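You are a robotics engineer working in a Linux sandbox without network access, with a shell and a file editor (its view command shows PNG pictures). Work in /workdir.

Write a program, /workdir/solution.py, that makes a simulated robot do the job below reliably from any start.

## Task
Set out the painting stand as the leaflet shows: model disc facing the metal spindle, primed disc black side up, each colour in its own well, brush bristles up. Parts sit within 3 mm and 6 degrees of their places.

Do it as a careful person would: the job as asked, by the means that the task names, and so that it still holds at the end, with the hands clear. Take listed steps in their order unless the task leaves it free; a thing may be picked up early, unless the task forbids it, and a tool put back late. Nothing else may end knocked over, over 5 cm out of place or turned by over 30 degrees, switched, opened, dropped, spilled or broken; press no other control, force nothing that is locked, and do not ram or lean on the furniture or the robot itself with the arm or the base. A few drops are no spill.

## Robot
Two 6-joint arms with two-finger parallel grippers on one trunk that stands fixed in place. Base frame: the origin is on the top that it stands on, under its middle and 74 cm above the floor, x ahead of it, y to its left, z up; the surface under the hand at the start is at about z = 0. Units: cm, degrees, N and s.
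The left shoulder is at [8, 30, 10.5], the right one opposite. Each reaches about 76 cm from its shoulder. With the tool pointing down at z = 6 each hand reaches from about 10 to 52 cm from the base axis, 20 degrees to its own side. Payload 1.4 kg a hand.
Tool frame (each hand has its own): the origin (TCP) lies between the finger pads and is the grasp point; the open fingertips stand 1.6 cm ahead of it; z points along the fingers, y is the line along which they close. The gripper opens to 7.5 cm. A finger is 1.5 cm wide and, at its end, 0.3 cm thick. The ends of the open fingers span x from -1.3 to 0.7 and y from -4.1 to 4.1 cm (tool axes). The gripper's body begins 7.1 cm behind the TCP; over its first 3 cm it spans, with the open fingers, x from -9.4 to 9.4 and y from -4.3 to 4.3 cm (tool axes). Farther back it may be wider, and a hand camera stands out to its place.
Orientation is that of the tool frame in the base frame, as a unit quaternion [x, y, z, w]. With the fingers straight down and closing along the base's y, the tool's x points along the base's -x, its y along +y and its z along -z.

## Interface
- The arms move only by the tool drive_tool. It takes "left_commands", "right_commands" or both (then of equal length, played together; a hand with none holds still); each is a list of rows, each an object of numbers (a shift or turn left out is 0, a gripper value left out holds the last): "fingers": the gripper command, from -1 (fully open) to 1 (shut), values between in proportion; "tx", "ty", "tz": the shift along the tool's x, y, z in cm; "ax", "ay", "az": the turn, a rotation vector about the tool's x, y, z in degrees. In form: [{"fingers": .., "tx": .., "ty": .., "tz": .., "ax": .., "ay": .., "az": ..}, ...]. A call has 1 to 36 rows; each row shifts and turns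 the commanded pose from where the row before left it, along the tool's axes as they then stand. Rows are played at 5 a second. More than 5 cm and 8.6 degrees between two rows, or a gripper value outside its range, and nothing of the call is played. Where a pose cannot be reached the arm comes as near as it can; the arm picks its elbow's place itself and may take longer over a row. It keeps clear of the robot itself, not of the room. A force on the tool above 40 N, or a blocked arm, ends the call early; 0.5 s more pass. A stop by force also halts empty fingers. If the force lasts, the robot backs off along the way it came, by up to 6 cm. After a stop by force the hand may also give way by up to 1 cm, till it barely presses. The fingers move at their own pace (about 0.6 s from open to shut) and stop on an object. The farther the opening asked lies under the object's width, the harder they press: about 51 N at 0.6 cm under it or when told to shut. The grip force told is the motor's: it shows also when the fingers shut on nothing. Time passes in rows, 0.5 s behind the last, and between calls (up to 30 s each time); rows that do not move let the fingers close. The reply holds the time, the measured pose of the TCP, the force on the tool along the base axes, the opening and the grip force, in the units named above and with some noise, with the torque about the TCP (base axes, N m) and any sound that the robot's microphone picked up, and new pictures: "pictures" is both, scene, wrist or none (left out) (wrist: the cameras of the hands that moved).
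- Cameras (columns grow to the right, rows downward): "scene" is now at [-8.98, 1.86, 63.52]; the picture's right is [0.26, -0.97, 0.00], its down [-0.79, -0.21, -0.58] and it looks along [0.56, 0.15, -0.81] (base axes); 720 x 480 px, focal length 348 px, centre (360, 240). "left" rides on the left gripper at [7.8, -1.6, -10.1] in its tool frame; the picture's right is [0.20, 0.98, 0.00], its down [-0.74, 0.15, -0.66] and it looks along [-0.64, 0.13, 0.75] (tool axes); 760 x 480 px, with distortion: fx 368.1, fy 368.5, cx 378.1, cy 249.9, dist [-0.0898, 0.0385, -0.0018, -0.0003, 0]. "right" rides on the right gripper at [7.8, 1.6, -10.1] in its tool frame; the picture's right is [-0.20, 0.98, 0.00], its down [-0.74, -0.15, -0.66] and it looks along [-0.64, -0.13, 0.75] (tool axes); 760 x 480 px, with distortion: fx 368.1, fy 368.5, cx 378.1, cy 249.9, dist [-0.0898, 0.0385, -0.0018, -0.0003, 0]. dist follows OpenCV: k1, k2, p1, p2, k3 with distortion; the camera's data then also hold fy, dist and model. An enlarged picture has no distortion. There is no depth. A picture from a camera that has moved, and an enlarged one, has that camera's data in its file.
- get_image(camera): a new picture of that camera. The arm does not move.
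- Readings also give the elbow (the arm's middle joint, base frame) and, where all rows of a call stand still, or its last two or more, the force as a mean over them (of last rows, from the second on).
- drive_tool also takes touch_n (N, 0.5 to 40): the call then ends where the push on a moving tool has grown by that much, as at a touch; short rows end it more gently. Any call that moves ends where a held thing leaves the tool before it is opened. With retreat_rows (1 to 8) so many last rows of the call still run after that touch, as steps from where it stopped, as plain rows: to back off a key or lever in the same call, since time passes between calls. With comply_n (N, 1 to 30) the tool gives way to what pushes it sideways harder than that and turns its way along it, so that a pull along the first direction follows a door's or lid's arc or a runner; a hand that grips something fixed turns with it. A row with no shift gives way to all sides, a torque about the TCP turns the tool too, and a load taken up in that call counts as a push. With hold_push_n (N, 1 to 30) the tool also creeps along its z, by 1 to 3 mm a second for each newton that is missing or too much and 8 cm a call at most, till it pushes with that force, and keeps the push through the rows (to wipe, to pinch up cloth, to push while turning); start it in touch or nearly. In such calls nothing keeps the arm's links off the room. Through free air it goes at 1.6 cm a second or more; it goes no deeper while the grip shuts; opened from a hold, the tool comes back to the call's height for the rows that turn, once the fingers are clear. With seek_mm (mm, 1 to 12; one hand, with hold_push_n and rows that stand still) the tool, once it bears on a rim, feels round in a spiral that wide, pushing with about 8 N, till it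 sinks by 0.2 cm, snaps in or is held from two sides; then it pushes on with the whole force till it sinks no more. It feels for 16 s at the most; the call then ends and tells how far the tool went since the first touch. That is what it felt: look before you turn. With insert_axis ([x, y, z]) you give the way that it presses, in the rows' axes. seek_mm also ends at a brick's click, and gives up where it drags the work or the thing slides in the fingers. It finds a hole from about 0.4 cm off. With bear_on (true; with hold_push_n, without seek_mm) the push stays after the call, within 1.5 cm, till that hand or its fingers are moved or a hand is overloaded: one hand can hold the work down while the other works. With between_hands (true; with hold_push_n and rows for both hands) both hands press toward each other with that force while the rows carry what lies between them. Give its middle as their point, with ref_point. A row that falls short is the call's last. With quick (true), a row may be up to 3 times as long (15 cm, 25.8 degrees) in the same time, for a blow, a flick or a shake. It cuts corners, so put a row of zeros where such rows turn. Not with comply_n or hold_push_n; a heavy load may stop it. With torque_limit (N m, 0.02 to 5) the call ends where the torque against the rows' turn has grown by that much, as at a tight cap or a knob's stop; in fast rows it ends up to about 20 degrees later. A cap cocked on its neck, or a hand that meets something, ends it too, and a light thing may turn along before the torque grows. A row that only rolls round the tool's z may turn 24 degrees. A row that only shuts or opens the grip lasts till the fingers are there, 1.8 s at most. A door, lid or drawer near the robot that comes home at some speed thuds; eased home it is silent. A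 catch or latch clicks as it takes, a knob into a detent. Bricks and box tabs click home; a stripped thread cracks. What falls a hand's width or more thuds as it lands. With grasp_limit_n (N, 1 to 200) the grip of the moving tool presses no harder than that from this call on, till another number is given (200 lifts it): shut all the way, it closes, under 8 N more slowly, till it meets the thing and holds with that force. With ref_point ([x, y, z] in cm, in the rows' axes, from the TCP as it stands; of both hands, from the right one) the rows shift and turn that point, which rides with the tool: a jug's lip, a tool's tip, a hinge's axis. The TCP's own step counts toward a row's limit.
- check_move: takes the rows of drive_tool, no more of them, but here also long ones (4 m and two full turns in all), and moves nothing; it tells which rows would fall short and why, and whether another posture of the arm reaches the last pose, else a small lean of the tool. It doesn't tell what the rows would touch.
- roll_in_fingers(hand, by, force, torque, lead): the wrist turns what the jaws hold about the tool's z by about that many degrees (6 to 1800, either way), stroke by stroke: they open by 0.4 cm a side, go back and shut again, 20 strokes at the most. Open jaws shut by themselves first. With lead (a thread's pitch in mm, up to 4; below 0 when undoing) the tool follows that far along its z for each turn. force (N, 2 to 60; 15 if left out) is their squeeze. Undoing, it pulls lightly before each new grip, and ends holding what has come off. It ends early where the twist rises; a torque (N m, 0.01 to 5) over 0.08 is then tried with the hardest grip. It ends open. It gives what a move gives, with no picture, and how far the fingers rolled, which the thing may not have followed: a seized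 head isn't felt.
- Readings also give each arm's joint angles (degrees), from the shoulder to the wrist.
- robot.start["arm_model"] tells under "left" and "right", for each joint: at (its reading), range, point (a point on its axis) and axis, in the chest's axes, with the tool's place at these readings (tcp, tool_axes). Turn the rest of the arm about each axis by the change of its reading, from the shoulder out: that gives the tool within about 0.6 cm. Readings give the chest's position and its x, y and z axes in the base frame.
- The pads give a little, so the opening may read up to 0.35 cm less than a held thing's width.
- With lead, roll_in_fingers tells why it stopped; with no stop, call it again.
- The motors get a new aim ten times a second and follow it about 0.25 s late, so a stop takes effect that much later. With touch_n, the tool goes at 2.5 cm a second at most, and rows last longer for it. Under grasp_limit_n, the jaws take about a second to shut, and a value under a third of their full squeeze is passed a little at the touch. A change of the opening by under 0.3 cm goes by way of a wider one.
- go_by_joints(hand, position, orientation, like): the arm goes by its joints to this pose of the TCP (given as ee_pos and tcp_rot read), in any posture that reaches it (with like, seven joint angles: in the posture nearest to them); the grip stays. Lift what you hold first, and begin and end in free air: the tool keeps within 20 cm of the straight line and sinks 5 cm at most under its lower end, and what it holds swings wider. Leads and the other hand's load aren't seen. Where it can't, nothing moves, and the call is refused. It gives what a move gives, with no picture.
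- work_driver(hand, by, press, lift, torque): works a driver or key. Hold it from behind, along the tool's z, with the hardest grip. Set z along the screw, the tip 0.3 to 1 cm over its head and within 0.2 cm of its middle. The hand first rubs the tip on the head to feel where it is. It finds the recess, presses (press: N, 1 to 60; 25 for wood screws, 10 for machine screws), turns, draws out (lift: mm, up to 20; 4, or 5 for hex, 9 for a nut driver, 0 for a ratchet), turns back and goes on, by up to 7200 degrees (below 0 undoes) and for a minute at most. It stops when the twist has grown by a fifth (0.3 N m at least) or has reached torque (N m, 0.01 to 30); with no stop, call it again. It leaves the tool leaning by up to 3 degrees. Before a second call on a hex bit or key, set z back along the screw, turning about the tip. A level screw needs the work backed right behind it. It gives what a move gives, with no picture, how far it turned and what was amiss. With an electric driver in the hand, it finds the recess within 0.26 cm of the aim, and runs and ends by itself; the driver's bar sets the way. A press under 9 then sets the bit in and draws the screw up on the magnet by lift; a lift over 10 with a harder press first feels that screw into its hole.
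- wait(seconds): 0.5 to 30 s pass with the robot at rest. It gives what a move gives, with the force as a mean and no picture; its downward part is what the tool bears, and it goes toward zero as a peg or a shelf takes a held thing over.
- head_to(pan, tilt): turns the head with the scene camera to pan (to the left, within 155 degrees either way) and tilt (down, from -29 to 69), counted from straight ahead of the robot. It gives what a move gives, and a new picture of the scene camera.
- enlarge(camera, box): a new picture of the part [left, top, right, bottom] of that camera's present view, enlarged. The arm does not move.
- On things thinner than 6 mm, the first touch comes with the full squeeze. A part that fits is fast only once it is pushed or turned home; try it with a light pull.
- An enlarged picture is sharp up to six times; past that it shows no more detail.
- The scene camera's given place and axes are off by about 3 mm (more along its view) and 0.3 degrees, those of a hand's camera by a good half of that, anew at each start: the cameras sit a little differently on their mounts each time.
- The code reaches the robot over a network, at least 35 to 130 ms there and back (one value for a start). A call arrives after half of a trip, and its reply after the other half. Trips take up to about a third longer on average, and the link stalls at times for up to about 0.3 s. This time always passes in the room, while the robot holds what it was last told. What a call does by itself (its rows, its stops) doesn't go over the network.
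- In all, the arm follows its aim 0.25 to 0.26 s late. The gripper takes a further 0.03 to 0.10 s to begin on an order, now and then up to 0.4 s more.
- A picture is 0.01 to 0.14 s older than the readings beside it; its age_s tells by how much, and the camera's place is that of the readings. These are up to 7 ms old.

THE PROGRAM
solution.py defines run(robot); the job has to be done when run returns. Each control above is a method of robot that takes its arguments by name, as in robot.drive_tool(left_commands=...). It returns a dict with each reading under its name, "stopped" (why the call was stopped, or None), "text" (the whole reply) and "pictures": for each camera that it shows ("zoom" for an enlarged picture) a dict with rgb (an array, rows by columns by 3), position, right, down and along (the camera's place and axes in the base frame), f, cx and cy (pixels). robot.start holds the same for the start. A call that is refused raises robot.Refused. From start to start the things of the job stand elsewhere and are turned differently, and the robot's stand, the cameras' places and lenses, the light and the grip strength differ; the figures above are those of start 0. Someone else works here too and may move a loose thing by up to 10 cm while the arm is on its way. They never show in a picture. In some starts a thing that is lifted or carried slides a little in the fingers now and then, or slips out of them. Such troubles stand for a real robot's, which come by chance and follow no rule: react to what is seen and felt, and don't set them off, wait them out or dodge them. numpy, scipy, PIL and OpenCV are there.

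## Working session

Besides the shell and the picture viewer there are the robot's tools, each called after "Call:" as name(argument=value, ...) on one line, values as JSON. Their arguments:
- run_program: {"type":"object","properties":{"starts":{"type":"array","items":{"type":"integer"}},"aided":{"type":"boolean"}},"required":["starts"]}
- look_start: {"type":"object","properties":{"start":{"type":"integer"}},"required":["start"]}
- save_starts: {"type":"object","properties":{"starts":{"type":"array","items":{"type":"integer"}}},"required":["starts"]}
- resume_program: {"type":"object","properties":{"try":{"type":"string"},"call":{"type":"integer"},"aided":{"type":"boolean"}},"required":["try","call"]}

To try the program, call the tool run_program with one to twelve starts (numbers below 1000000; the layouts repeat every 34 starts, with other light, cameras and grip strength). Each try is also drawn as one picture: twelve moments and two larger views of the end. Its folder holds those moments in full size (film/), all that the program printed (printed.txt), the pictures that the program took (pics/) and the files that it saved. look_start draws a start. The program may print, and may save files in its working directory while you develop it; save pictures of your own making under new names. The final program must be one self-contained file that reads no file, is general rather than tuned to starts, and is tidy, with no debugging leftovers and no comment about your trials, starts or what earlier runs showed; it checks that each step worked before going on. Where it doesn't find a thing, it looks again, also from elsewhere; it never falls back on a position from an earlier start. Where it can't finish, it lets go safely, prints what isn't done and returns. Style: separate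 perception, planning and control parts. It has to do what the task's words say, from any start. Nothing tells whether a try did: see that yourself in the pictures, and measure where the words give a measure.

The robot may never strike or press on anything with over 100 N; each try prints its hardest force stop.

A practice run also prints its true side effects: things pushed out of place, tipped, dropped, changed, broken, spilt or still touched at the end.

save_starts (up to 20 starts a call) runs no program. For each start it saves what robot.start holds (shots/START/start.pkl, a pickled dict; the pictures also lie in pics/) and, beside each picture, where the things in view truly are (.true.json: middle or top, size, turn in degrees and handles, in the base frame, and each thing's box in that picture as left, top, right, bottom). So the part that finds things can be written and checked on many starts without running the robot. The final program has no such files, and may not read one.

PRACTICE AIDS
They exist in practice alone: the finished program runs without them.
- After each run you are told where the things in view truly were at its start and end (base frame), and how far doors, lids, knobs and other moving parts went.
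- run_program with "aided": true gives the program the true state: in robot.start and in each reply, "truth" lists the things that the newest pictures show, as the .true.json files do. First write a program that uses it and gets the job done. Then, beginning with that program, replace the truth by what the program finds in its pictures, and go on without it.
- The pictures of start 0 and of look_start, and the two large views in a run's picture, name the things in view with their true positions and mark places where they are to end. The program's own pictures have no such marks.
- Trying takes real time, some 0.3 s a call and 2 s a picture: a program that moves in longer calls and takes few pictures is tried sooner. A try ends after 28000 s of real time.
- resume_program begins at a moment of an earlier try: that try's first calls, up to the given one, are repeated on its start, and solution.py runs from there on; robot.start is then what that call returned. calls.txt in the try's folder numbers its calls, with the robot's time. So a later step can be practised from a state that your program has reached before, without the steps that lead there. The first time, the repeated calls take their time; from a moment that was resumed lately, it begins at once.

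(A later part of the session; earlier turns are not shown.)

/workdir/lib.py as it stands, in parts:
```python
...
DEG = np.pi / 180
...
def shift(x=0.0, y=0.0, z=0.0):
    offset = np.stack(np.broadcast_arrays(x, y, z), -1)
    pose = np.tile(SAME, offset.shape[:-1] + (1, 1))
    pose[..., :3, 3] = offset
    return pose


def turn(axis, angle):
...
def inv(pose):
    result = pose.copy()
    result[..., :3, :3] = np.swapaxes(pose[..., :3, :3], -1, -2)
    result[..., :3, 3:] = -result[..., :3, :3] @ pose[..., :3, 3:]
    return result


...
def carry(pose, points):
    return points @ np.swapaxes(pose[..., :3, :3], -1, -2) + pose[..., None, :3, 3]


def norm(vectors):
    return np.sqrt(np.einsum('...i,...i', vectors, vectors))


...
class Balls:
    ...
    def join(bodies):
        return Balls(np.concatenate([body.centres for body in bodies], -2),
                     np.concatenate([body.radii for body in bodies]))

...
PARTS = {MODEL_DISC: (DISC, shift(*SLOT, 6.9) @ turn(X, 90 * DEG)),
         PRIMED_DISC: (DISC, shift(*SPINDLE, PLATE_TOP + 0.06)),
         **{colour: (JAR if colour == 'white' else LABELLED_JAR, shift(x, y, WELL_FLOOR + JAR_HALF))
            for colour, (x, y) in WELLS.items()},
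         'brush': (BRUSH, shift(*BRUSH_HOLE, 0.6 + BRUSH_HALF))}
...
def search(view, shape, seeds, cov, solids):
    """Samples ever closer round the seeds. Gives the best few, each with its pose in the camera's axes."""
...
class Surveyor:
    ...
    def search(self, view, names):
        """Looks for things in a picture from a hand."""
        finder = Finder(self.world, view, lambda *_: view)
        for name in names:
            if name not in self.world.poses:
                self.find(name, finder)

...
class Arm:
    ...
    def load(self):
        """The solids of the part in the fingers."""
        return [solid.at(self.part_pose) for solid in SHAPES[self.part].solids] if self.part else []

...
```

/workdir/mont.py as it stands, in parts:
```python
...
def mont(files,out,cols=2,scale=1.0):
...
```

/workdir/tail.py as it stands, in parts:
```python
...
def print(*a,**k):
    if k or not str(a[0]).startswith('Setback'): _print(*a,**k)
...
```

Call:
run_program(starts=[230,231,232,233,234,235,239,241,243,252])

```text
start 230: the program ran to its end; ended at 710 s after 442 calls; force stops 0; side effects: none; picture: runs/026_start230/film.png
truly, at the start (base frame, cm): painting stand middle [32.1, 23.0, 4.9], turned -90.0 degrees; model flower disc middle [35.4, 52.6, 7.0], turned -94.0 degrees; primed black disc middle [28.4, 53.0, 7.0], turned -94.0 degrees; white paint jar middle [61.9, -6.0, 2.3], turned -33.0 degrees; blue paint jar middle [33.8, -0.7, 3.2], turned -170.0 degrees; green paint jar middle [26.6, 1.8, 3.2], turned 33.0 degrees; violet paint jar middle [12.3, -10.7, 2.3], turned -150.0 degrees; red paint jar middle [16.4, 29.1, 2.3], turned -125.0 degrees; yellow paint jar middle [22.4, -13.1, 3.2], turned 176.0 degrees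; blue flat brush middle [40.4, -2.9, 9.9], turned -90.0 degrees; painting stand leaflet middle [57.7, 31.8, 13.3], turned -87.0 degrees; twin disc holder middle [31.7, 52.8, 1.6], turned -94.0 degrees; paint jar board middle [32.6, -6.5, 1.8], turned -90.0 degrees; brush box middle [27.0, -52.3, 1.0], turned 1.0 degrees; red tub middle [24.6, -59.7, 1.8], turned -87.0 degrees
truly, at the end (base frame, cm): painting stand middle [32.1, 23.0, 4.9], turned -90.0 degrees; model flower disc middle [39.5, 31.5, 6.9], turned -90.0 degrees; primed black disc middle [29.4, 30.8, 8.6], turned -88.0 degrees; white paint jar middle [38.5, 17.1, 3.7], turned -9.0 degrees; blue paint jar middle [38.5, 10.6, 3.7], turned 176.0 degrees; green paint jar middle [32.1, 17.2, 3.7], turned 78.0 degrees; violet paint jar middle [32.1, 10.6, 3.7], turned -84.0 degrees; red paint jar middle [25.6, 17.3, 3.7], turned 146.0 degrees; yellow paint jar middle [25.7, 10.6, 3.7], turned -138.0 degrees; blue flat brush middle [36.6, 22.6, 9.4], turned -90.0 degrees; painting stand leaflet middle [57.7, 31.8, 13.3], turned -87.0 degrees
The stand is set out.

start 231: the program ran to its end; ended at 533 s after 332 calls; force stops 0; side effects: none; picture: runs/026_start231/film.png
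truly, at the start (base frame, cm): painting stand middle [32.3, 24.0, 4.9], turned -90.0 degrees; model flower disc middle [35.3, 52.6, 7.0], turned -95.0 degrees; primed black disc middle [28.3, 53.2, 7.0], turned -95.0 degrees; white paint jar middle [34.2, -2.8, 3.2], turned -113.0 degrees; blue paint jar middle [13.0, -16.5, 2.3], turned 82.0 degrees; green paint jar middle [14.9, 14.9, 2.3], turned -87.0 degrees; violet paint jar middle [13.5, -7.4, 2.3], turned -100.0 degrees; red paint jar middle [16.0, 2.3, 2.3], turned 18.0 degrees; yellow paint jar middle [47.6, -25.9, 2.3], turned -59.0 degrees; blue flat brush middle [40.4, -2.9, 9.9], turned -90.0 degrees; painting stand leaflet middle [57.7, 23.8, 13.3], turned -93.0 degrees; twin disc holder middle [31.5, 53.0, 1.6], turned -95.0 degrees; paint jar board middle [32.6, -6.5, 1.8], turned -90.0 degrees; brush box middle [27.0, -52.3, 1.0], turned 1.0 degrees
truly, at the end (base frame, cm): painting stand middle [32.3, 24.0, 4.9], turned -90.0 degrees; model flower disc middle [39.7, 32.3, 6.9], turned -90.0 degrees; primed black disc middle [29.5, 31.8, 8.6], turned -75.0 degrees; white paint jar middle [38.7, 18.2, 3.7], turned -72.0 degrees; blue paint jar middle [38.8, 11.6, 3.7], turned 167.0 degrees; green paint jar middle [32.4, 18.2, 3.7], turned 18.0 degrees; violet paint jar middle [32.3, 11.5, 3.7], turned -34.0 degrees; red paint jar middle [26.0, 18.2, 3.7], turned 53.0 degrees; yellow paint jar middle [26.0, 11.6, 3.7], turned -14.0 degrees; blue flat brush middle [36.8, 23.5, 9.4], turned -90.0 degrees; painting stand leaflet middle [57.7, 23.8, 13.3], turned -93.0 degrees
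The stand is set out.

start 232: the program ran to its end; ended at 793 s after 519 calls; force stops 0; side effects: none; picture: runs/026_start232/film.png
truly, at the start (base frame, cm): painting stand middle [32.7, 25.8, 4.9], turned -91.0 degrees; model flower disc middle [35.5, 51.5, 7.0], turned -90.0 degrees; primed black disc middle [28.6, 51.5, 7.0], turned -90.0 degrees; white paint jar middle [37.0, -8.0, 3.2], turned -50.0 degrees; blue paint jar middle [11.3, 6.9, 2.3], turned 102.0 degrees; green paint jar middle [31.7, -21.5, 2.3], turned 112.0 degrees; violet paint jar middle [17.7, -20.1, 2.3], turned 108.0 degrees; red paint jar middle [16.1, 28.5, 2.3], turned 8.0 degrees; yellow paint jar middle [39.0, -15.5, 3.2], turned 67.0 degrees; blue flat brush middle [40.4, -2.9, 9.9], turned -90.0 degrees; painting stand leaflet middle [60.1, 20.0, 13.3], turned -94.0 degrees; twin disc holder middle [31.8, 51.5, 1.6], turned -90.0 degrees; paint jar board middle [32.6, -6.5, 1.8], turned -90.0 degrees; brush box middle [27.0, -52.3, 1.0], turned 1.0 degrees; red tub middle [24.6, -59.7, 1.8], turned -87.0 degrees
truly, at the end (base frame, cm): painting stand middle [32.7, 25.8, 4.9], turned -91.0 degrees; model flower disc middle [40.3, 33.9, 6.9], turned -91.0 degrees; primed black disc middle [30.1, 33.7, 8.6], turned -76.0 degrees; white paint jar middle [39.0, 19.8, 3.7], turned -11.0 degrees; blue paint jar middle [38.9, 13.4, 3.7], turned 26.0 degrees; green paint jar middle [32.7, 20.0, 3.7], turned -178.0 degrees; violet paint jar middle [32.6, 13.3, 3.7], turned 147.0 degrees; red paint jar middle [26.2, 20.0, 3.7], turned -118.0 degrees; yellow paint jar middle [26.2, 13.5, 3.7], turned 96.0 degrees; blue flat brush middle [37.3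, 25.4, 9.4], turned -92.0 degrees; painting stand leaflet middle [60.1, 20.0, 13.3], turned -94.0 degrees; twin disc holder middle [31.8, 51.5, 1.6], turned -90.0 degrees
Setback: the primed disc does not go into its place
Setback: the primed disc does not go into its place
Setback: the brush does not go into its place
The stand is set out.

start 233: the program ran to its end; ended at 560 s after 364 calls; force stops 0; side effects: none; picture: runs/026_start233/film.png
truly, at the start (base frame, cm): painting stand middle [32.3, 14.0, 4.9], turned -90.0 degrees; model flower disc middle [35.6, 41.1, 7.0], turned -92.0 degrees; primed black disc middle [28.6, 41.4, 7.0], turned -92.0 degrees; white paint jar middle [51.5, -27.4, 2.3], turned -130.0 degrees; blue paint jar middle [25.7, -31.1, 2.3], turned 11.0 degrees; green paint jar middle [57.3, -11.7, 2.3], turned -171.0 degrees; violet paint jar middle [34.7, -20.2, 3.2], turned 7.0 degrees; red paint jar middle [17.0, -15.8, 2.3], turned -165.0 degrees; yellow paint jar middle [13.4, -0.6, 2.3], turned -101.0 degrees; blue flat brush middle [40.4, -12.9, 9.9], turned -90.0 degrees; twin disc holder middle [31.9, 41.3, 1.6], turned -92.0 degrees; paint jar board middle [32.6, -16.5, 1.8], turned -90.0 degrees; painting stand leaflet middle [60.0, 17.0, 13.3], turned -95.0 degrees; brush box middle [27.0, -62.3, 1.0], turned 1.0 degrees; red tub middle [24.6, -69.7, 1.8], turned -87.0 degrees
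truly, at the end (base frame, cm): painting stand middle [32.3, 14.0, 4.9], turned -90.0 degrees; model flower disc middle [39.7, 22.3, 6.9], turned -90.0 degrees; primed black disc middle [29.4, 21.8, 8.6], turned -30.0 degrees; white paint jar middle [38.8, 8.2, 3.7], turned -90.0 degrees; blue paint jar middle [38.7, 1.5, 3.7], turned 26.0 degrees; green paint jar middle [32.4, 8.2, 3.7], turned 160.0 degrees; violet paint jar middle [32.4, 1.6, 3.7], turned -133.0 degrees; red paint jar middle [26.0, 8.3, 3.7], turned -170.0 degrees; yellow paint jar middle [26.0, 1.6, 3.7], turned -160.0 degrees; blue flat brush middle [36.8, 13.5, 9.4], turned -90.0 degrees; paint jar board middle [32.6, -16.5, 1.8], turned -90.0 degrees; twin disc holder middle [31.9, 41.3, 1.6], turned -93.0 degrees; painting stand leaflet middle [60.0, 17.0, 13.3], turned -95.0 degrees
Setback: the fingers missed the violet
The stand is set out.

start 234: the program ran to its end; ended at 625 s after 387 calls; force stops 0; side effects: none; picture: runs/026_start234/film.png
truly, at the start (base frame, cm): painting stand middle [32.6, 17.4, 4.9], turned -91.0 degrees; model flower disc middle [34.9, 44.7, 7.0], turned -80.0 degrees; primed black disc middle [28.0, 43.5, 7.0], turned -80.0 degrees; white paint jar middle [41.0, -14.9, 3.2], turned -150.0 degrees; blue paint jar middle [39.7, -24.0, 2.7], turned -49.0 degrees; green paint jar middle [11.1, 0.6, 2.3], turned -98.0 degrees; violet paint jar middle [15.3, -22.1, 2.3], turned 138.0 degrees; red paint jar middle [15.8, 27.7, 2.3], turned 100.0 degrees; yellow paint jar middle [53.1, -10.1, 2.3], turned -118.0 degrees; blue flat brush middle [40.4, -7.9, 9.9], turned -90.0 degrees; painting stand leaflet middle [58.6,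 24.1, 13.3], turned -100.0 degrees; twin disc holder middle [31.2, 44.0, 1.6], turned -80.0 degrees; paint jar board middle [32.6, -11.5, 1.8], turned -90.0 degrees; brush box middle [27.0, -57.3, 1.0], turned 1.0 degrees; red tub middle [24.6, -64.7, 1.8], turned -87.0 degrees
truly, at the end (base frame, cm): painting stand middle [29.9, 18.7, 4.9], turned -91.0 degrees; model flower disc middle [37.4, 26.9, 6.9], turned -90.0 degrees; primed black disc middle [27.3, 26.5, 8.6], turned -61.0 degrees; white paint jar middle [36.3, 12.8, 3.7], turned -170.0 degrees; blue paint jar middle [36.2, 6.3, 3.7], turned 59.0 degrees; green paint jar middle [29.8, 12.9, 3.7], turned 102.0 degrees; violet paint jar middle [29.8, 6.4, 3.7], turned 142.0 degrees; red paint jar middle [23.5, 13.0, 3.7], turned 25.0 degrees; yellow paint jar middle [23.4, 6.4, 3.7], turned -119.0 degrees; blue flat brush middle [34.4, 18.2, 9.4], turned -90.0 degrees; painting stand leaflet middle [58.6, 24.1, 13.3], turned -100.0 degrees; twin disc holder middle [31.2, 44.0, 1.6], turned -80.0 degrees
The stand is set out.

start 235: the program ran to its end; ended at 609 s after 386 calls; force stops 0; side effects: none; picture: runs/026_start235/film.png
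truly, at the start (base frame, cm): painting stand middle [32.3, 19.0, 4.9], turned -90.0 degrees; model flower disc middle [35.5, 48.5, 7.0], turned -72.0 degrees; primed black disc middle [28.9, 46.3, 7.0], turned -72.0 degrees; white paint jar middle [10.8, 8.0, 2.3], turned 74.0 degrees; blue paint jar middle [25.6, -26.4, 2.3], turned 46.0 degrees; green paint jar middle [12.7, -3.3, 2.3], turned 48.0 degrees; violet paint jar middle [35.8, -5.0, 3.2], turned -95.0 degrees; red paint jar middle [35.3, -10.5, 3.2], turned 173.0 degrees; yellow paint jar middle [17.6, 18.3, 2.3], turned -13.0 degrees; blue flat brush middle [40.0, -7.1, 9.9], turned -92.0 degrees; twin disc holder middle [32.0, 47.3, 1.6], turned -72.0 degrees; paint jar board middle [32.1, -10.4, 1.8], turned -92.0 degrees; painting stand leaflet middle [61.3, 17.5, 13.3], turned -87.0 degrees; brush box middle [27.0, -57.3, 1.0], turned 1.0 degrees; red tub middle [24.6, -64.7, 1.8], turned -87.0 degrees
truly, at the end (base frame, cm): painting stand middle [38.0, 21.2, 4.9], turned -92.0 degrees; model flower disc middle [45.6, 29.2, 6.9], turned -90.0 degrees; primed black disc middle [35.4, 29.0, 8.6], turned 73.0 degrees; white paint jar middle [44.2, 15.2, 3.7], turned -33.0 degrees; blue paint jar middle [44.0, 8.5, 3.7], turned 35.0 degrees; green paint jar middle [37.8, 15.3, 3.7], turned -89.0 degrees; violet paint jar middle [37.5, 8.8, 3.7], turned -51.0 degrees; red paint jar middle [31.3, 15.6, 3.7], turned 171.0 degrees; yellow paint jar middle [31.2, 9.0, 3.7], turned -40.0 degrees; blue flat brush middle [42.5, 20.6, 9.4], turned -89.0 degrees; painting stand leaflet middle [61.3, 17.5, 13.3], turned -87.0 degrees; twin disc holder middle [32.0, 47.3, 1.6], turned -72.0 degrees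; paint jar board middle [32.1, -10.4, 1.8], turned -92.0 degrees
The stand is set out.

start 239: the program ran to its end; ended at 582 s after 363 calls; force stops 0; side effects: none; picture: runs/026_start239/film.png
truly, at the start (base frame, cm): painting stand middle [31.8, 16.9, 4.9], turned -90.0 degrees; model flower disc middle [35.7, 43.9, 7.0], turned -88.0 degrees; primed black disc middle [28.7, 43.6, 7.0], turned -88.0 degrees; white paint jar middle [40.0, -32.8, 2.0], turned 1.0 degrees; blue paint jar middle [26.9, -34.4, 2.3], turned -86.0 degrees; green paint jar middle [54.6, -11.9, 2.3], turned 33.0 degrees; violet paint jar middle [35.5, -8.2, 3.2], turned -130.0 degrees; red paint jar middle [25.1, -16.8, 3.2], turned 170.0 degrees; yellow paint jar middle [41.9, -20.6, 3.2], turned 69.0 degrees; blue flat brush middle [40.0, -13.5, 9.9], turned -87.0 degrees; paint jar board middle [32.3, -17.4, 1.8], turned -87.0 degrees; twin disc holder middle [32.0, 43.7, 1.6], turned -88.0 degrees; painting stand leaflet middle [61.1, 26.0, 13.3], turned -87.0 degrees; brush box middle [27.0, -62.3, 1.0], turned 1.0 degrees
truly, at the end (base frame, cm): painting stand middle [31.8, 16.9, 4.9], turned -90.0 degrees; model flower disc middle [39.2, 25.2, 6.9], turned -90.0 degrees; primed black disc middle [29.0, 24.7, 8.6], turned -45.0 degrees; white paint jar middle [38.2, 11.1, 3.7], turned -165.0 degrees; blue paint jar middle [38.2, 4.5, 3.7], turned 8.0 degrees; green paint jar middle [31.8, 11.2, 3.7], turned 43.0 degrees; violet paint jar middle [31.8, 4.5, 3.7], turned -120.0 degrees; red paint jar middle [25.4, 11.2, 3.7], turned 61.0 degrees; yellow paint jar middle [25.4, 4.5, 3.7], turned 68.0 degrees; blue flat brush middle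 [36.3, 16.5, 9.4], turned -90.0 degrees; painting stand leaflet middle [61.1, 26.0, 13.3], turned -87.0 degrees; paint jar board middle [32.3, -17.4, 1.8], turned -87.0 degrees; twin disc holder middle [31.9, 43.7, 1.6], turned -88.0 degrees
Setback: the green is not where it was
The stand is set out.

start 241: the program ran to its end; ended at 564 s after 346 calls; force stops 0; side effects: none; picture: runs/026_start241/film.png
truly, at the start (base frame, cm): painting stand middle [27.5, -1.7, 4.9], turned -179.0 degrees; model flower disc middle [34.8, 21.1, 7.0], turned -98.0 degrees; primed black disc middle [27.9, 22.1, 7.0], turned -98.0 degrees; white paint jar middle [44.9, -38.4, 2.7], turned 5.0 degrees; blue paint jar middle [58.7, -31.8, 2.3], turned 38.0 degrees; green paint jar middle [42.2, -45.0, 3.2], turned 53.0 degrees; violet paint jar middle [15.3, -45.8, 2.3], turned 171.0 degrees; red paint jar middle [35.4, -21.8, 2.0], turned 176.0 degrees; yellow paint jar middle [35.9, -45.9, 3.2], turned -99.0 degrees; blue flat brush middle [40.3, -32.5, 9.9], turned -90.0 degrees; twin disc holder middle [31.1, 21.6, 1.6], turned -98.0 degrees; paint jar board middle [32.6, -36.5, 1.8], turned -90.0 degrees; brush box middle [27.0, -82.3, 1.0], turned 1.0 degrees; painting stand leaflet middle [61.6, 0.1, 13.3], turned -86.0 degrees; red tub middle [24.6, -89.7, 1.8], turned -87.0 degrees
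truly, at the end (base frame, cm): painting stand middle [27.5, -1.7, 4.9], turned -179.0 degrees; model flower disc middle [36.2, -8.9, 6.9], turned -179.0 degrees; primed black disc middle [35.3, 1.3, 8.6], turned 16.0 degrees; white paint jar middle [21.8, -8.1, 3.7], turned 49.0 degrees; blue paint jar middle [15.2, -8.2, 3.7], turned 69.0 degrees; green paint jar middle [21.7, -1.7, 3.7], turned 114.0 degrees; violet paint jar middle [15.1, -1.7, 3.7], turned -108.0 degrees; red paint jar middle [21.7, 4.7, 3.7], turned 105.0 degrees; yellow paint jar middle [15.0, 4.7, 3.7], turned 42.0 degrees; blue flat brush middle [27.2, -6.2, 9.4], turned 2.0 degrees; paint jar board middle [32.6, -36.5, 1.8], turned -90.0 degrees; twin disc holder middle [31.1, 21.6, 1.6], turned -98.0 degrees
Setback: the fingers missed the blue
The stand is set out.

start 243: the program ran to its end; ended at 562 s after 348 calls; force stops 0; side effects: none; picture: runs/026_start243/film.png
truly, at the start (base frame, cm): painting stand middle [32.8, 16.2, 4.9], turned -94.0 degrees; model flower disc middle [34.5, 43.3, 7.0], turned -96.0 degrees; primed black disc middle [27.5, 44.1, 7.0], turned -96.0 degrees; white paint jar middle [54.2, -17.5, 2.3], turned 127.0 degrees; blue paint jar middle [29.7, -15.8, 3.2], turned -104.0 degrees; green paint jar middle [15.2, -10.0, 2.3], turned 151.0 degrees; violet paint jar middle [36.3, -28.9, 2.0], turned 172.0 degrees; red paint jar middle [37.2, -5.6, 3.2], turned -15.0 degrees; yellow paint jar middle [28.6, -30.7, 2.3], turned 167.0 degrees; blue flat brush middle [40.1, -10.4, 9.9], turned -91.0 degrees; twin disc holder middle [30.7, 43.7, 1.6], turned -96.0 degrees; paint jar board middle [32.2, -13.8, 1.8], turned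 -91.0 degrees; painting stand leaflet middle [61.3, 9.9, 13.3], turned -89.0 degrees; brush box middle [27.0, -62.3, 1.0], turned 1.0 degrees; red tub middle [24.6, -69.7, 1.8], turned -87.0 degrees
truly, at the end (base frame, cm): painting stand middle [32.8, 16.2, 4.9], turned -94.0 degrees; model flower disc middle [40.8, 24.0, 6.9], turned -93.0 degrees; primed black disc middle [30.6, 24.1, 8.6], turned -49.0 degrees; white paint jar middle [38.9, 10.0, 3.7], turned 134.0 degrees; blue paint jar middle [38.5, 3.4, 3.7], turned -87.0 degrees; green paint jar middle [32.5, 10.5, 3.7], turned -147.0 degrees; violet paint jar middle [32.1, 3.8, 3.7], turned -59.0 degrees; red paint jar middle [26.1, 10.8, 3.7], turned 25.0 degrees; yellow paint jar middle [25.7, 4.1, 3.7], turned -81.0 degrees; blue flat brush middle [37.3, 15.5, 9.4], turned -94.0 degrees; twin disc holder middle [30.7, 43.7, 1.6], turned -97.0 degrees
The stand is set out.

start 252: the program ran to its end; ended at 525 s after 333 calls; force stops 0; side effects: none; picture: runs/026_start252/film.png
truly, at the start (base frame, cm): painting stand middle [26.7, -5.1, 4.9], turned -116.0 degrees; model flower disc middle [34.2, 23.3, 7.0], turned -93.0 degrees; primed black disc middle [27.2, 23.7, 7.0], turned -93.0 degrees; white paint jar middle [54.6, -36.0, 2.3], turned -12.0 degrees; blue paint jar middle [43.5, -55.6, 2.3], turned -50.0 degrees; green paint jar middle [31.4, -52.0, 2.3], turned -109.0 degrees; violet paint jar middle [16.9, -47.6, 2.3], turned -99.0 degrees; red paint jar middle [20.2, -31.0, 2.7], turned 51.0 degrees; yellow paint jar middle [25.9, -41.0, 3.2], turned -105.0 degrees; blue flat brush middle [40.8, -32.3, 9.8], turned -91.0 degrees; twin disc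 holder middle [30.5, 23.5, 1.6], turned -93.0 degrees; paint jar board middle [32.6, -36.5, 1.8], turned -90.0 degrees; painting stand leaflet middle [57.7, 5.0, 13.3], turned -81.0 degrees; brush box middle [27.0, -82.3, 1.0], turned 1.0 degrees; red tub middle [24.6, -89.7, 1.8], turned -87.0 degrees
truly, at the end (base frame, cm): painting stand middle [26.7, -5.1, 4.9], turned -116.0 degrees; model flower disc middle [37.0, -0.7, 6.9], turned -116.0 degrees; primed black disc middle [27.6, 3.1, 8.6], turned 4.0 degrees; white paint jar middle [29.9, -13.2, 3.7], turned -4.0 degrees; blue paint jar middle [27.1, -19.0, 3.7], turned 8.0 degrees; green paint jar middle [24.2, -10.4, 3.7], turned -5.0 degrees; violet paint jar middle [21.3, -16.2, 3.7], turned 60.0 degrees; red paint jar middle [18.4, -7.5, 3.7], turned -101.0 degrees; yellow paint jar middle [15.5, -13.5, 3.7], turned -5.0 degrees; blue flat brush middle [30.5, -7.4, 9.4], turned -116.0 degrees; twin disc holder middle [30.5, 23.5, 1.6], turned -93.0 degrees; paint jar board middle [32.6, -36.5, 1.8], turned -90.0 degrees
Setback: the blue is not where it was
The stand is set out.
```

```bash
cd /workdir; ls runs/026_start230 runs/026_start230/film; cat > fin.py <<'E'
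"""fin.py < lines 'start  standx standy yaw  then x y z of 9 parts'"""
import sys
from lib import *
for l in sys.stdin:
    s,*v=l.split(); v=np.array(v,float); T=inv(shift(*v[:2])@turn(Z,v[2]*DEG)); P=carry(T,v[3:].reshape(9,3))
    e=[norm(p-PARTS[n][1][:3,3]) for p,n in zip(P,PARTS)]; print(s,' '.join(f'{n[:3]} {x:.2f}' for n,x in zip(PARTS,e)),'| max %.2f'%max(e))
E
python3 fin.py <<'E'
230 32.1 23.0 -90 39.5 31.5 6.9 29.4 30.8 8.6 38.5 17.1 3.7 38.5 10.6 3.7 32.1 17.2 3.7 32.1 10.6 3.7 25.6 17.3 3.7 25.7 10.6 3.7 36.6 22.6 9.4
231 32.3 24.0 -90 39.7 32.3 6.9 29.5 31.8 8.6 38.7 18.2 3.7 38.8 11.6 3.7 32.4 18.2 3.7 32.3 11.5 3.7 26.0 18.2 3.7 26.0 11.6 3.7 36.8 23.5 9.4
232 32.7 25.8 -91 40.3 33.9 6.9 30.1 33.7 8.6 39.0 19.8 3.7 38.9 13.4 3.7 32.7 20.0 3.7 32.6 13.3 3.7 26.2 20.0 3.7 26.2 13.5 3.7 37.3 25.4 9.4
233 32.3 14.0 -90 39.7 22.3 6.9 29.4 21.8 8.6 38.8 8.2 3.7 38.7 1.5 3.7 32.4 8.2 3.7 32.4 1.6 3.7 26.0 8.3 3.7 26.0 1.6 3.7 36.8 13.5 9.4
234 29.9 18.7 -91 37.4 26.9 6.9 27.3 26.5 8.6 36.3 12.8 3.7 36.2 6.3 3.7 29.8 12.9 3.7 29.8 6.4 3.7 23.5 13.0 3.7 23.4 6.4 3.7 34.4 18.2 9.4
235 38.0 21.2 -92 45.6 29.2 6.9 35.4 29.0 8.6 44.2 15.2 3.7 44.0 8.5 3.7 37.8 15.3 3.7 37.5 8.8 3.7 31.3 15.6 3.7 31.2 9.0 3.7 42.5 20.6 9.4
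239 31.8 16.9 -90 39.2 25.2 6.9 29.0 24.7 8.6 38.2 11.1 3.7 38.2 4.5 3.7 31.8 11.2 3.7 31.8 4.5 3.7 25.4 11.2 3.7 25.4 4.5 3.7 36.3 16.5 9.4
241 27.5 -1.7 -179 36.2 -8.9 6.9 35.3 1.3 8.6 21.8 -8.1 3.7 15.2 -8.2 3.7 21.7 -1.7 3.7 15.1 -1.7 3.7 21.7 4.7 3.7 15.0 4.7 3.7 27.2 -6.2 9.4
243 32.8 16.2 -94 40.8 24.0 6.9 30.6 24.1 8.6 38.9 10.0 3.7 38.5 3.4 3.7 32.5 10.5 3.7 32.1 3.8 3.7 26.1 10.8 3.7 25.7 4.1 3.7 37.3 15.5 9.4
252 26.7 -5.1 -116 37.0 -0.7 6.9 27.6 3.1 8.6 29.9 -13.2 3.7 27.1 -19.0 3.7 24.2 -10.4 3.7 21.3 -16.2 3.7 18.4 -7.5 3.7 15.5 -13.5 3.7 30.5 -7.4 9.4
E
cat mont.py
```

```text
runs/026_start230:
calls.txt
film
film.png
pics
printed.txt
solution.py

runs/026_start230/film:
00_0s.png
01_42s.png
02_98s.png
03_135s.png
04_197s.png
05_287s.png
06_363s.png
07_446s.png
08_489s.png
09_528s.png
10_632s.png
11_710s.png
230 mod 0.10 pri 0.11 whi 0.10 blu 0.03 gre 0.03 vio 0.03 red 0.14 yel 0.03 bru 0.05 | max 0.14
231 mod 0.10 pri 0.05 whi 0.03 blu 0.10 gre 0.10 vio 0.10 red 0.10 yel 0.10 bru 0.11 | max 0.11
232 mod 0.18 pri 0.10 whi 0.09 blu 0.12 gre 0.11 vio 0.16 red 0.12 yel 0.12 bru 0.14 | max 0.18
233 mod 0.10 pri 0.11 whi 0.10 blu 0.10 gre 0.10 vio 0.10 red 0.14 yel 0.10 bru 0.11 | max 0.14
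234 mod 0.08 pri 0.09 whi 0.11 blu 0.16 gre 0.03 vio 0.16 red 0.11 yel 0.12 bru 0.05 | max 0.16
235 mod 0.16 pri 0.13 whi 0.04 blu 0.10 gre 0.11 vio 0.07 red 0.11 yel 0.05 bru 0.07 | max 0.16
239 mod 0.10 pri 0.05 whi 0.03 blu 0.03 gre 0.10 vio 0.03 red 0.10 yel 0.03 bru 0.05 | max 0.10
241 mod 0.18 pri 0.10 whi 0.11 blu 0.12 gre 0.11 vio 0.22 red 0.15 yel 0.22 bru 0.05 | max 0.22
243 mod 0.07 pri 0.10 whi 0.13 blu 0.18 gre 0.14 vio 0.17 red 0.11 yel 0.23 bru 0.06 | max 0.23
252 mod 0.10 pri 0.06 whi 0.09 blu 0.10 gre 0.10 vio 0.06 red 0.03 yel 0.07 bru 0.09 | max 0.10
import sys,cv2,numpy as np
def mont(files,out,cols=2,scale=1.0):
    ims=[cv2.imread(f) if isinstance(f,str) else f for f in files]
    h=max(i.shape[0] for i in ims); w=max(i.shape[1] for i in ims)
    o=[]
    for f,i in zip(files,ims):
        c=np.zeros((h,w,3),np.uint8); c[:i.shape[0],:i.shape[1]]=i
        if isinstance(f,str): cv2.putText(c,f.split('/')[-1],(5,h-8),0,0.6,(0,0,255),2)
        o.append(c)
    while len(o)%cols: o.append(np.zeros((h,w,3),np.uint8))
    m=np.vstack([np.hstack(o[i:i+cols]) for i in range(0,len(o),cols)])
    if scale!=1: m=cv2.resize(m,None,fx=scale,fy=scale,interpolation=cv2.INTER_AREA)
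    cv2.imwrite(out,m)
if __name__=='__main__':
    mont(sys.argv[4:],sys.argv[1],int(sys.argv[2]),float(sys.argv[3]))
```

View /workdir/runs/026_start235/film.png

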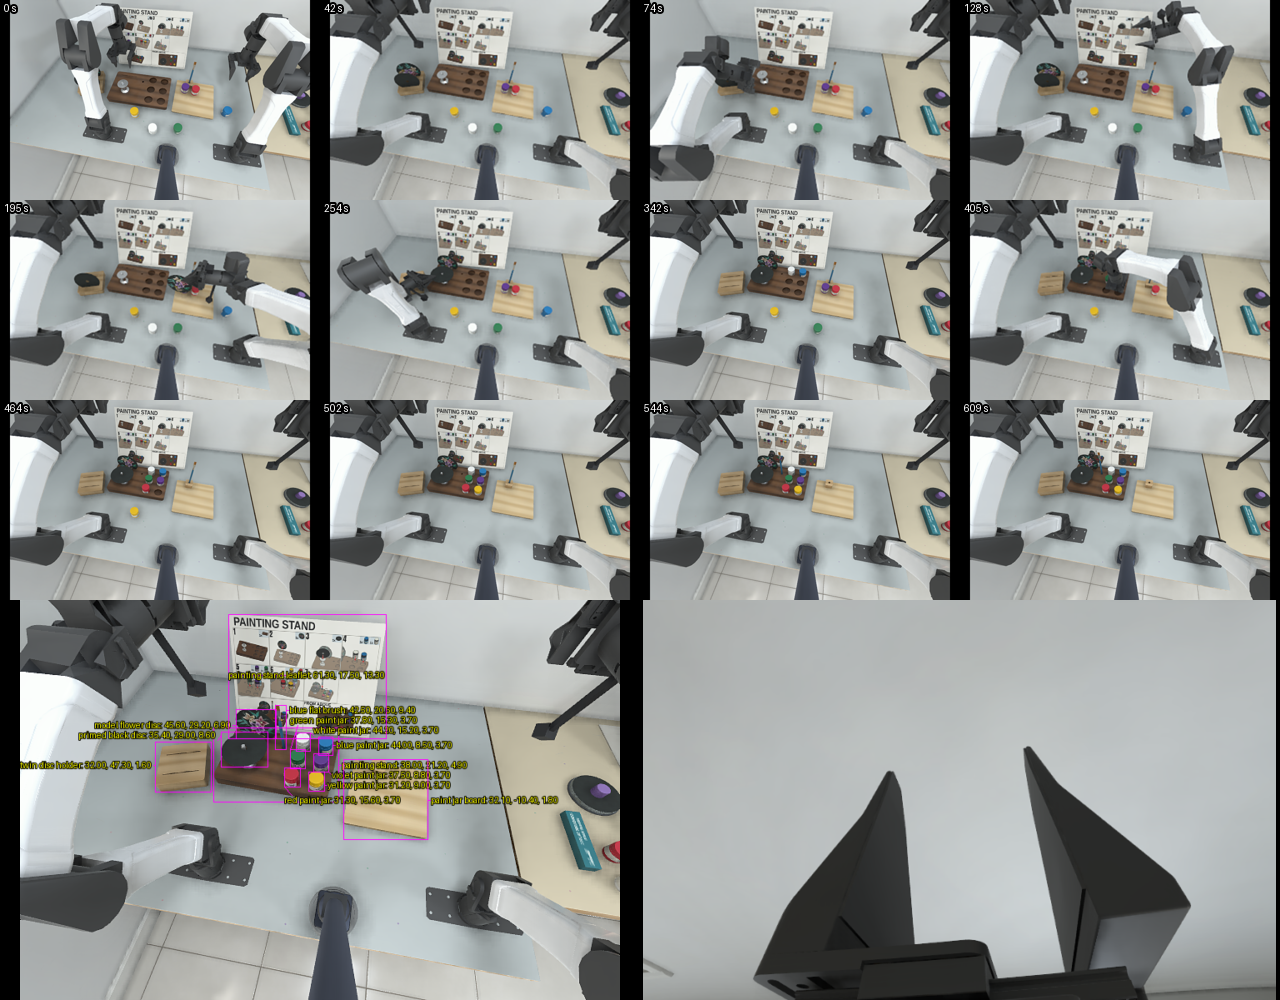

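```bash
cd /workdir && ls runs/026_start233/pics | tail -8; cat > ends.py <<'E'
"""ends.py RUN start:x,y ... -> crops of the last scene picture round the stand"""
import sys,glob,json,cv2,numpy as np
from mont import mont
ims=[]
for a in sys.argv[2:]:
    s,p=a.split(':'); p=np.r_[np.array(p.split(','),float),6]
    f=sorted(glob.glob(f'runs/{sys.argv[1]}_start{s}/pics/*_scene.png'))[-1]; c=json.load(open(f[:-3]+'json')); d=p-c['position']
    u,v=[c[k]+c['f']*(d@c[w])/(d@c['along']) for k,w in(('cx','right'),('cy','down'))]
    im=cv2.resize(cv2.getRectSubPix(cv2.imread(f),(200,170),(u,v)),None,fx=1.6,fy=1.6,interpolation=cv2.INTER_CUBIC); ims.append(cv2.putText(im,s,(4,20),0,.7,(0,0,255),2))
mont(ims,'v/m.png',5)
E
python3 ends.py 026 230:32,23 231:32,24 232:33,26 233:32,14 234:30,19 235:38,21 239:32,17 241:27.5,-2 243:33,16 252:27,-5
```

```text
385_left.json
385_left.png
397_scene.json
397_scene.png
398_zoom.json
398_zoom.png
399_zoom.json
399_zoom.png
```

View /workdir/v/m.png

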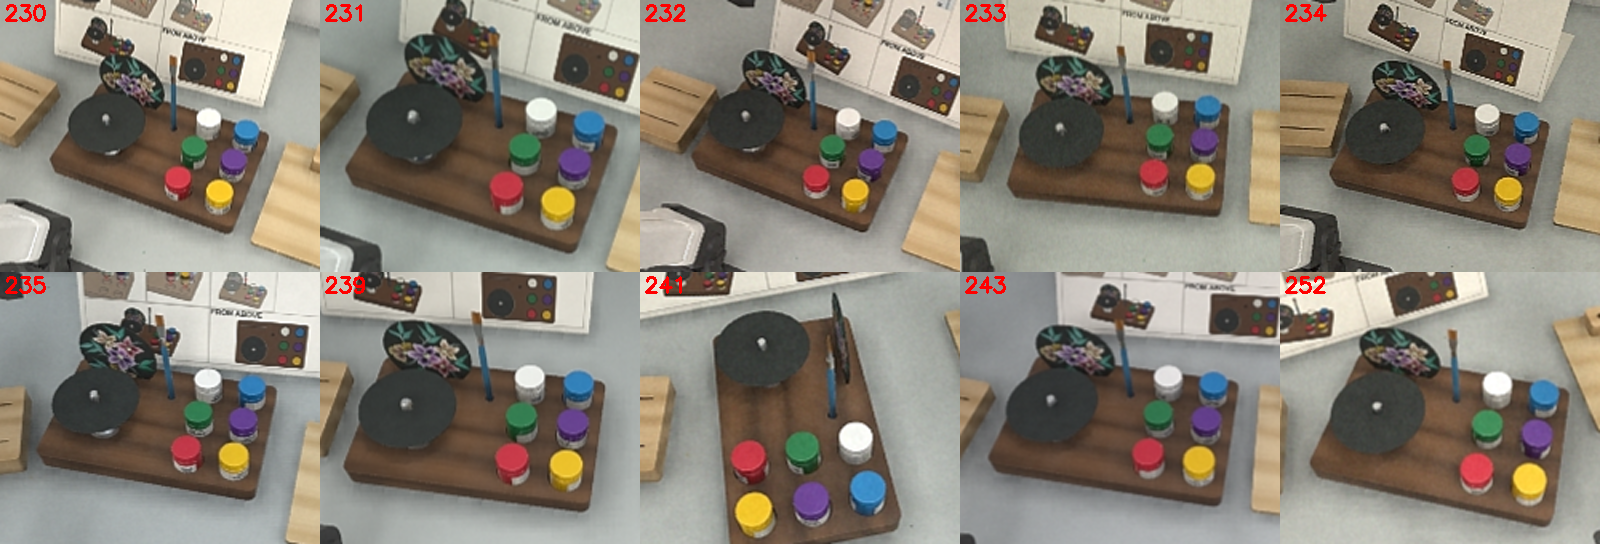

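```bash
cd /workdir && for s in 233 241; do ls runs/026_start$s/pics | grep png | sed 's/.png//; s/_scene/S/; s/_zoom/z/; s/_left/L/; s/_right/R/' | awk '{n=$0+0} n>120 && n<300' | tr '\n' ' '; echo; done
```

```text
129R 130z 141S 142z 143S 146R 152R 153z 156R 157z 171S 172z 173S 176R 182R 183z 186R 187z 201S 202z 203S 206R 214R 215z 218R 219z 237S 238z 239z 240z 241S 244R 255S 256z 257z 260R 266R 267z 270R 271z 283S 284z 285S 288R 296R 297z 299R 
124S 125z 126S 129R 135R 136z 138R 139z 152S 153z 154z 155S 158R 167S 168z 169z 172R 177R 178z 182R 183z 197S 198z 199z 200S 203R 209R 210z 213R 214z 226S 227z 228S 231R 236R 237z 240R 241z 254S 255z 256z 257S 260R 265R 266z 269R 270z 273L 286L 287z 289L 290z 
```

```bash
cd /workdir && a=runs/026_start233/pics; b=runs/026_start241/pics; python3 mont.py v/m.png 3 0.62 $a/241_scene.png $a/244_right.png $a/255_scene.png $b/155_scene.png $b/158_right.png $b/167_scene.png
```

```text
(no output)
```

View /workdir/v/m.png

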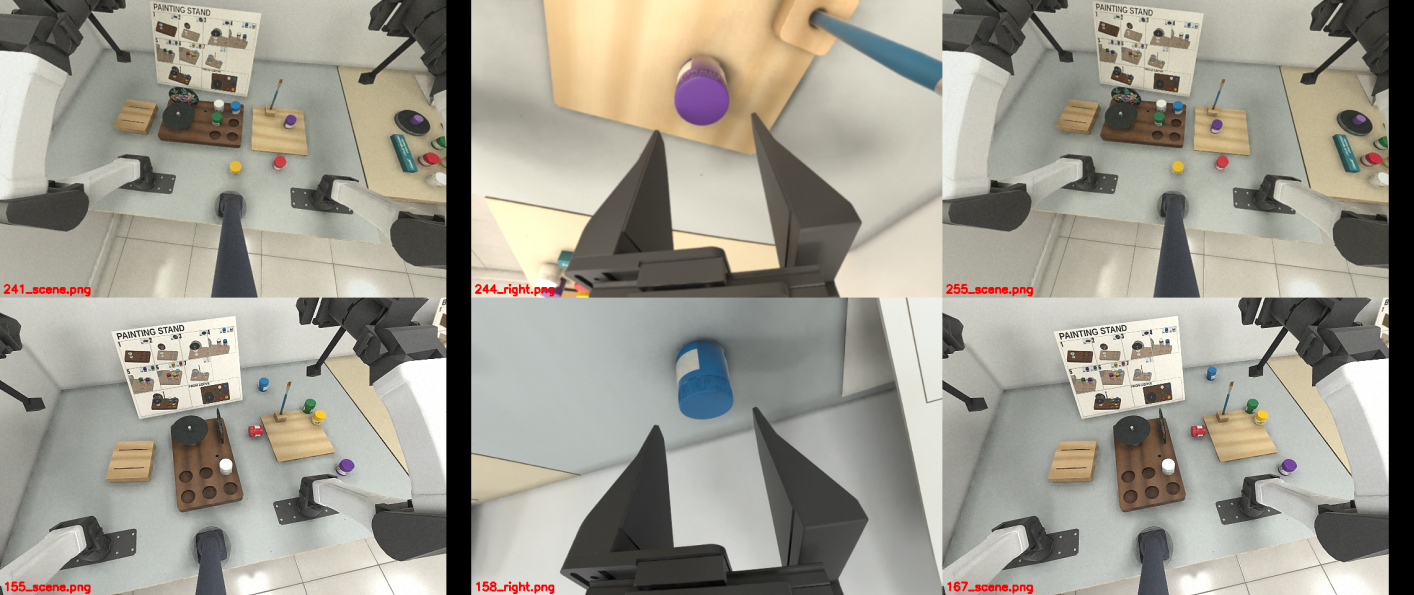

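```bash
cd /workdir && cat > a40.py <<'E'
"""pecks on the spindle: estimated offset of the disc's middle from its goal, and depth"""
import glob,re,numpy as np
np.set_printoptions(precision=2,suppress=True,linewidth=200)
V=lambda s:np.array(s.split(),float)
T={}
for f in sorted(glob.glob('runs/0*/log.txt')):
    if f[5:8]<'014': continue
    cur='';rows=[]
    for l in open(f):
        w=l.split()
        if len(w)<4: continue
        if w[2]=='pick_up': cur=w[3] if w[3] in('model','primed','brush') else 'jar'
        if w[2]=='THREAD': T.setdefault(cur,[]).append(int(w[3]))
        if 'does not go into' in l and '022_start204' not in f: T.setdefault(cur,[]).append(18); print(f,cur,w[0])
for k,v in T.items(): print(k,len(v),{int(a):int(b) for a,b in zip(*np.unique(v,return_counts=True))})
for l in open('runs/025_start221/log.txt'):
    m=re.search(r'^(\d+) .*glide -> \[(.*?)\] err \[(.*?)\] (\S+) .*TRUE-est \[(.*?)\]',l)
    if m and 107<int(m[1])<162 and abs(V(m[2])[2]-8.58)<.02: print(m[1],(V(m[2])+V(m[3])+V(m[5])-[30.25,18.44,0]),m[4],end=' | ')
E
python3 a40.py; grep -n -i "spindle\|pin" src/c_things.py
```

```text
runs/015_start128/log.txt jar 897
runs/015_start128/log.txt jar 938
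runs/015_start128/log.txt jar 979
runs/015_start128/log.txt jar 1021
runs/015_start128/log.txt jar 1064
runs/015_start128/log.txt jar 1107
runs/015_start128/log.txt jar 1147
runs/015_start128/log.txt jar 1188
runs/015_start128/log.txt jar 1230
runs/015_start128/log.txt jar 1271
runs/015_start128/log.txt jar 1311
runs/015_start128/log.txt jar 1351
runs/015_start128/log.txt jar 1704
runs/015_start128/log.txt jar 1745
runs/015_start128/log.txt jar 1845
runs/015_start128/log.txt jar 1892
runs/015_start128/log.txt jar 1941
runs/015_start128/log.txt jar 2055
runs/015_start128/log.txt jar 2135
runs/015_start128/log.txt jar 2217
runs/015_start128/log.txt jar 2308
runs/020_start140/log.txt primed 174
runs/025_start221/log.txt primed 153
model 60 {0: 55, 1: 4, 2: 1}
primed 70 {0: 49, 1: 10, 2: 5, 4: 1, 5: 1, 7: 1, 13: 1, 18: 2}
jar 454 {0: 411, 1: 6, 2: 7, 4: 4, 7: 3, 10: 1, 12: 1, 18: 21}
brush 57 {0: 53, 1: 2, 2: 2}
112 [-0.04  0.12  9.42] 1.7 | 114 [-0.08  0.1   9.4 ] 1.8 | 117 [-0.08  0.1   9.32] 1.3 | 119 [-0.06  0.21  9.41] 1.5 | 121 [-0.08  0.11  9.43] 1.2 | 123 [-0.05  0.22  9.41] 1.4 | 126 [-0.08  0.3   9.6 ] 1.8 | 128 [-0.19  0.11  9.53] 1.2 | 130 [-0.06  0.31  9.61] 1.7 | 132 [-0.27  0.3   9.6 ] 1.8 | 134 [-0.11  0.11  9.42] 1.2 | 136 [-0.05  0.32  9.59] 1.8 | 138 [-0.21  0.11  9.43] 1.1 | 141 [-0.07  0.11  9.44] 1.1 | 143 [-0.15  0.32  9.6 ] 1.9 | 145 [-0.19  0.01  9.41] 1.4 | 150 [0.22 0.4  9.67] 2.3 | 152 [-0.19  0.11  9.41] 1.7 | 161 [ 0.06 -0.03  8.84] 0.8 | 92:STAND_TOP, WELL_FLOOR, PLATE_TOP, PIN_TOP = 2.77, 1.37, 8.49, 9.85
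93:SPINDLE, SLOT, BRUSH_HOLE = (-7.8, -2.8), (-8.4, 7.4), (0.4, 4.5)
96:SPINDLE_SOLIDS = [block(*SPINDLE, STAND_TOP, 4.2, 2.25), block(*SPINDLE, 4.2, 7.8, 1.1),
97:                  block(*SPINDLE, 7.8, PLATE_TOP, 2.7), block(*SPINDLE, PLATE_TOP, PIN_TOP, 0.7)]
103:    + [lathe([(0, 7.79), (2.7, 7.79), (2.7, PLATE_TOP), (0, PLATE_TOP)], 0.4, SPINDLE, creases=[2], bare=[1])],
104:    [block(0, 0, 0, STAND_TOP, 16, 9.8)] + SPINDLE_SOLIDS, own_cover=SPINDLE_SOLIDS)
145:         PRIMED_DISC: (DISC, shift(*SPINDLE, PLATE_TOP + 0.06)),
```

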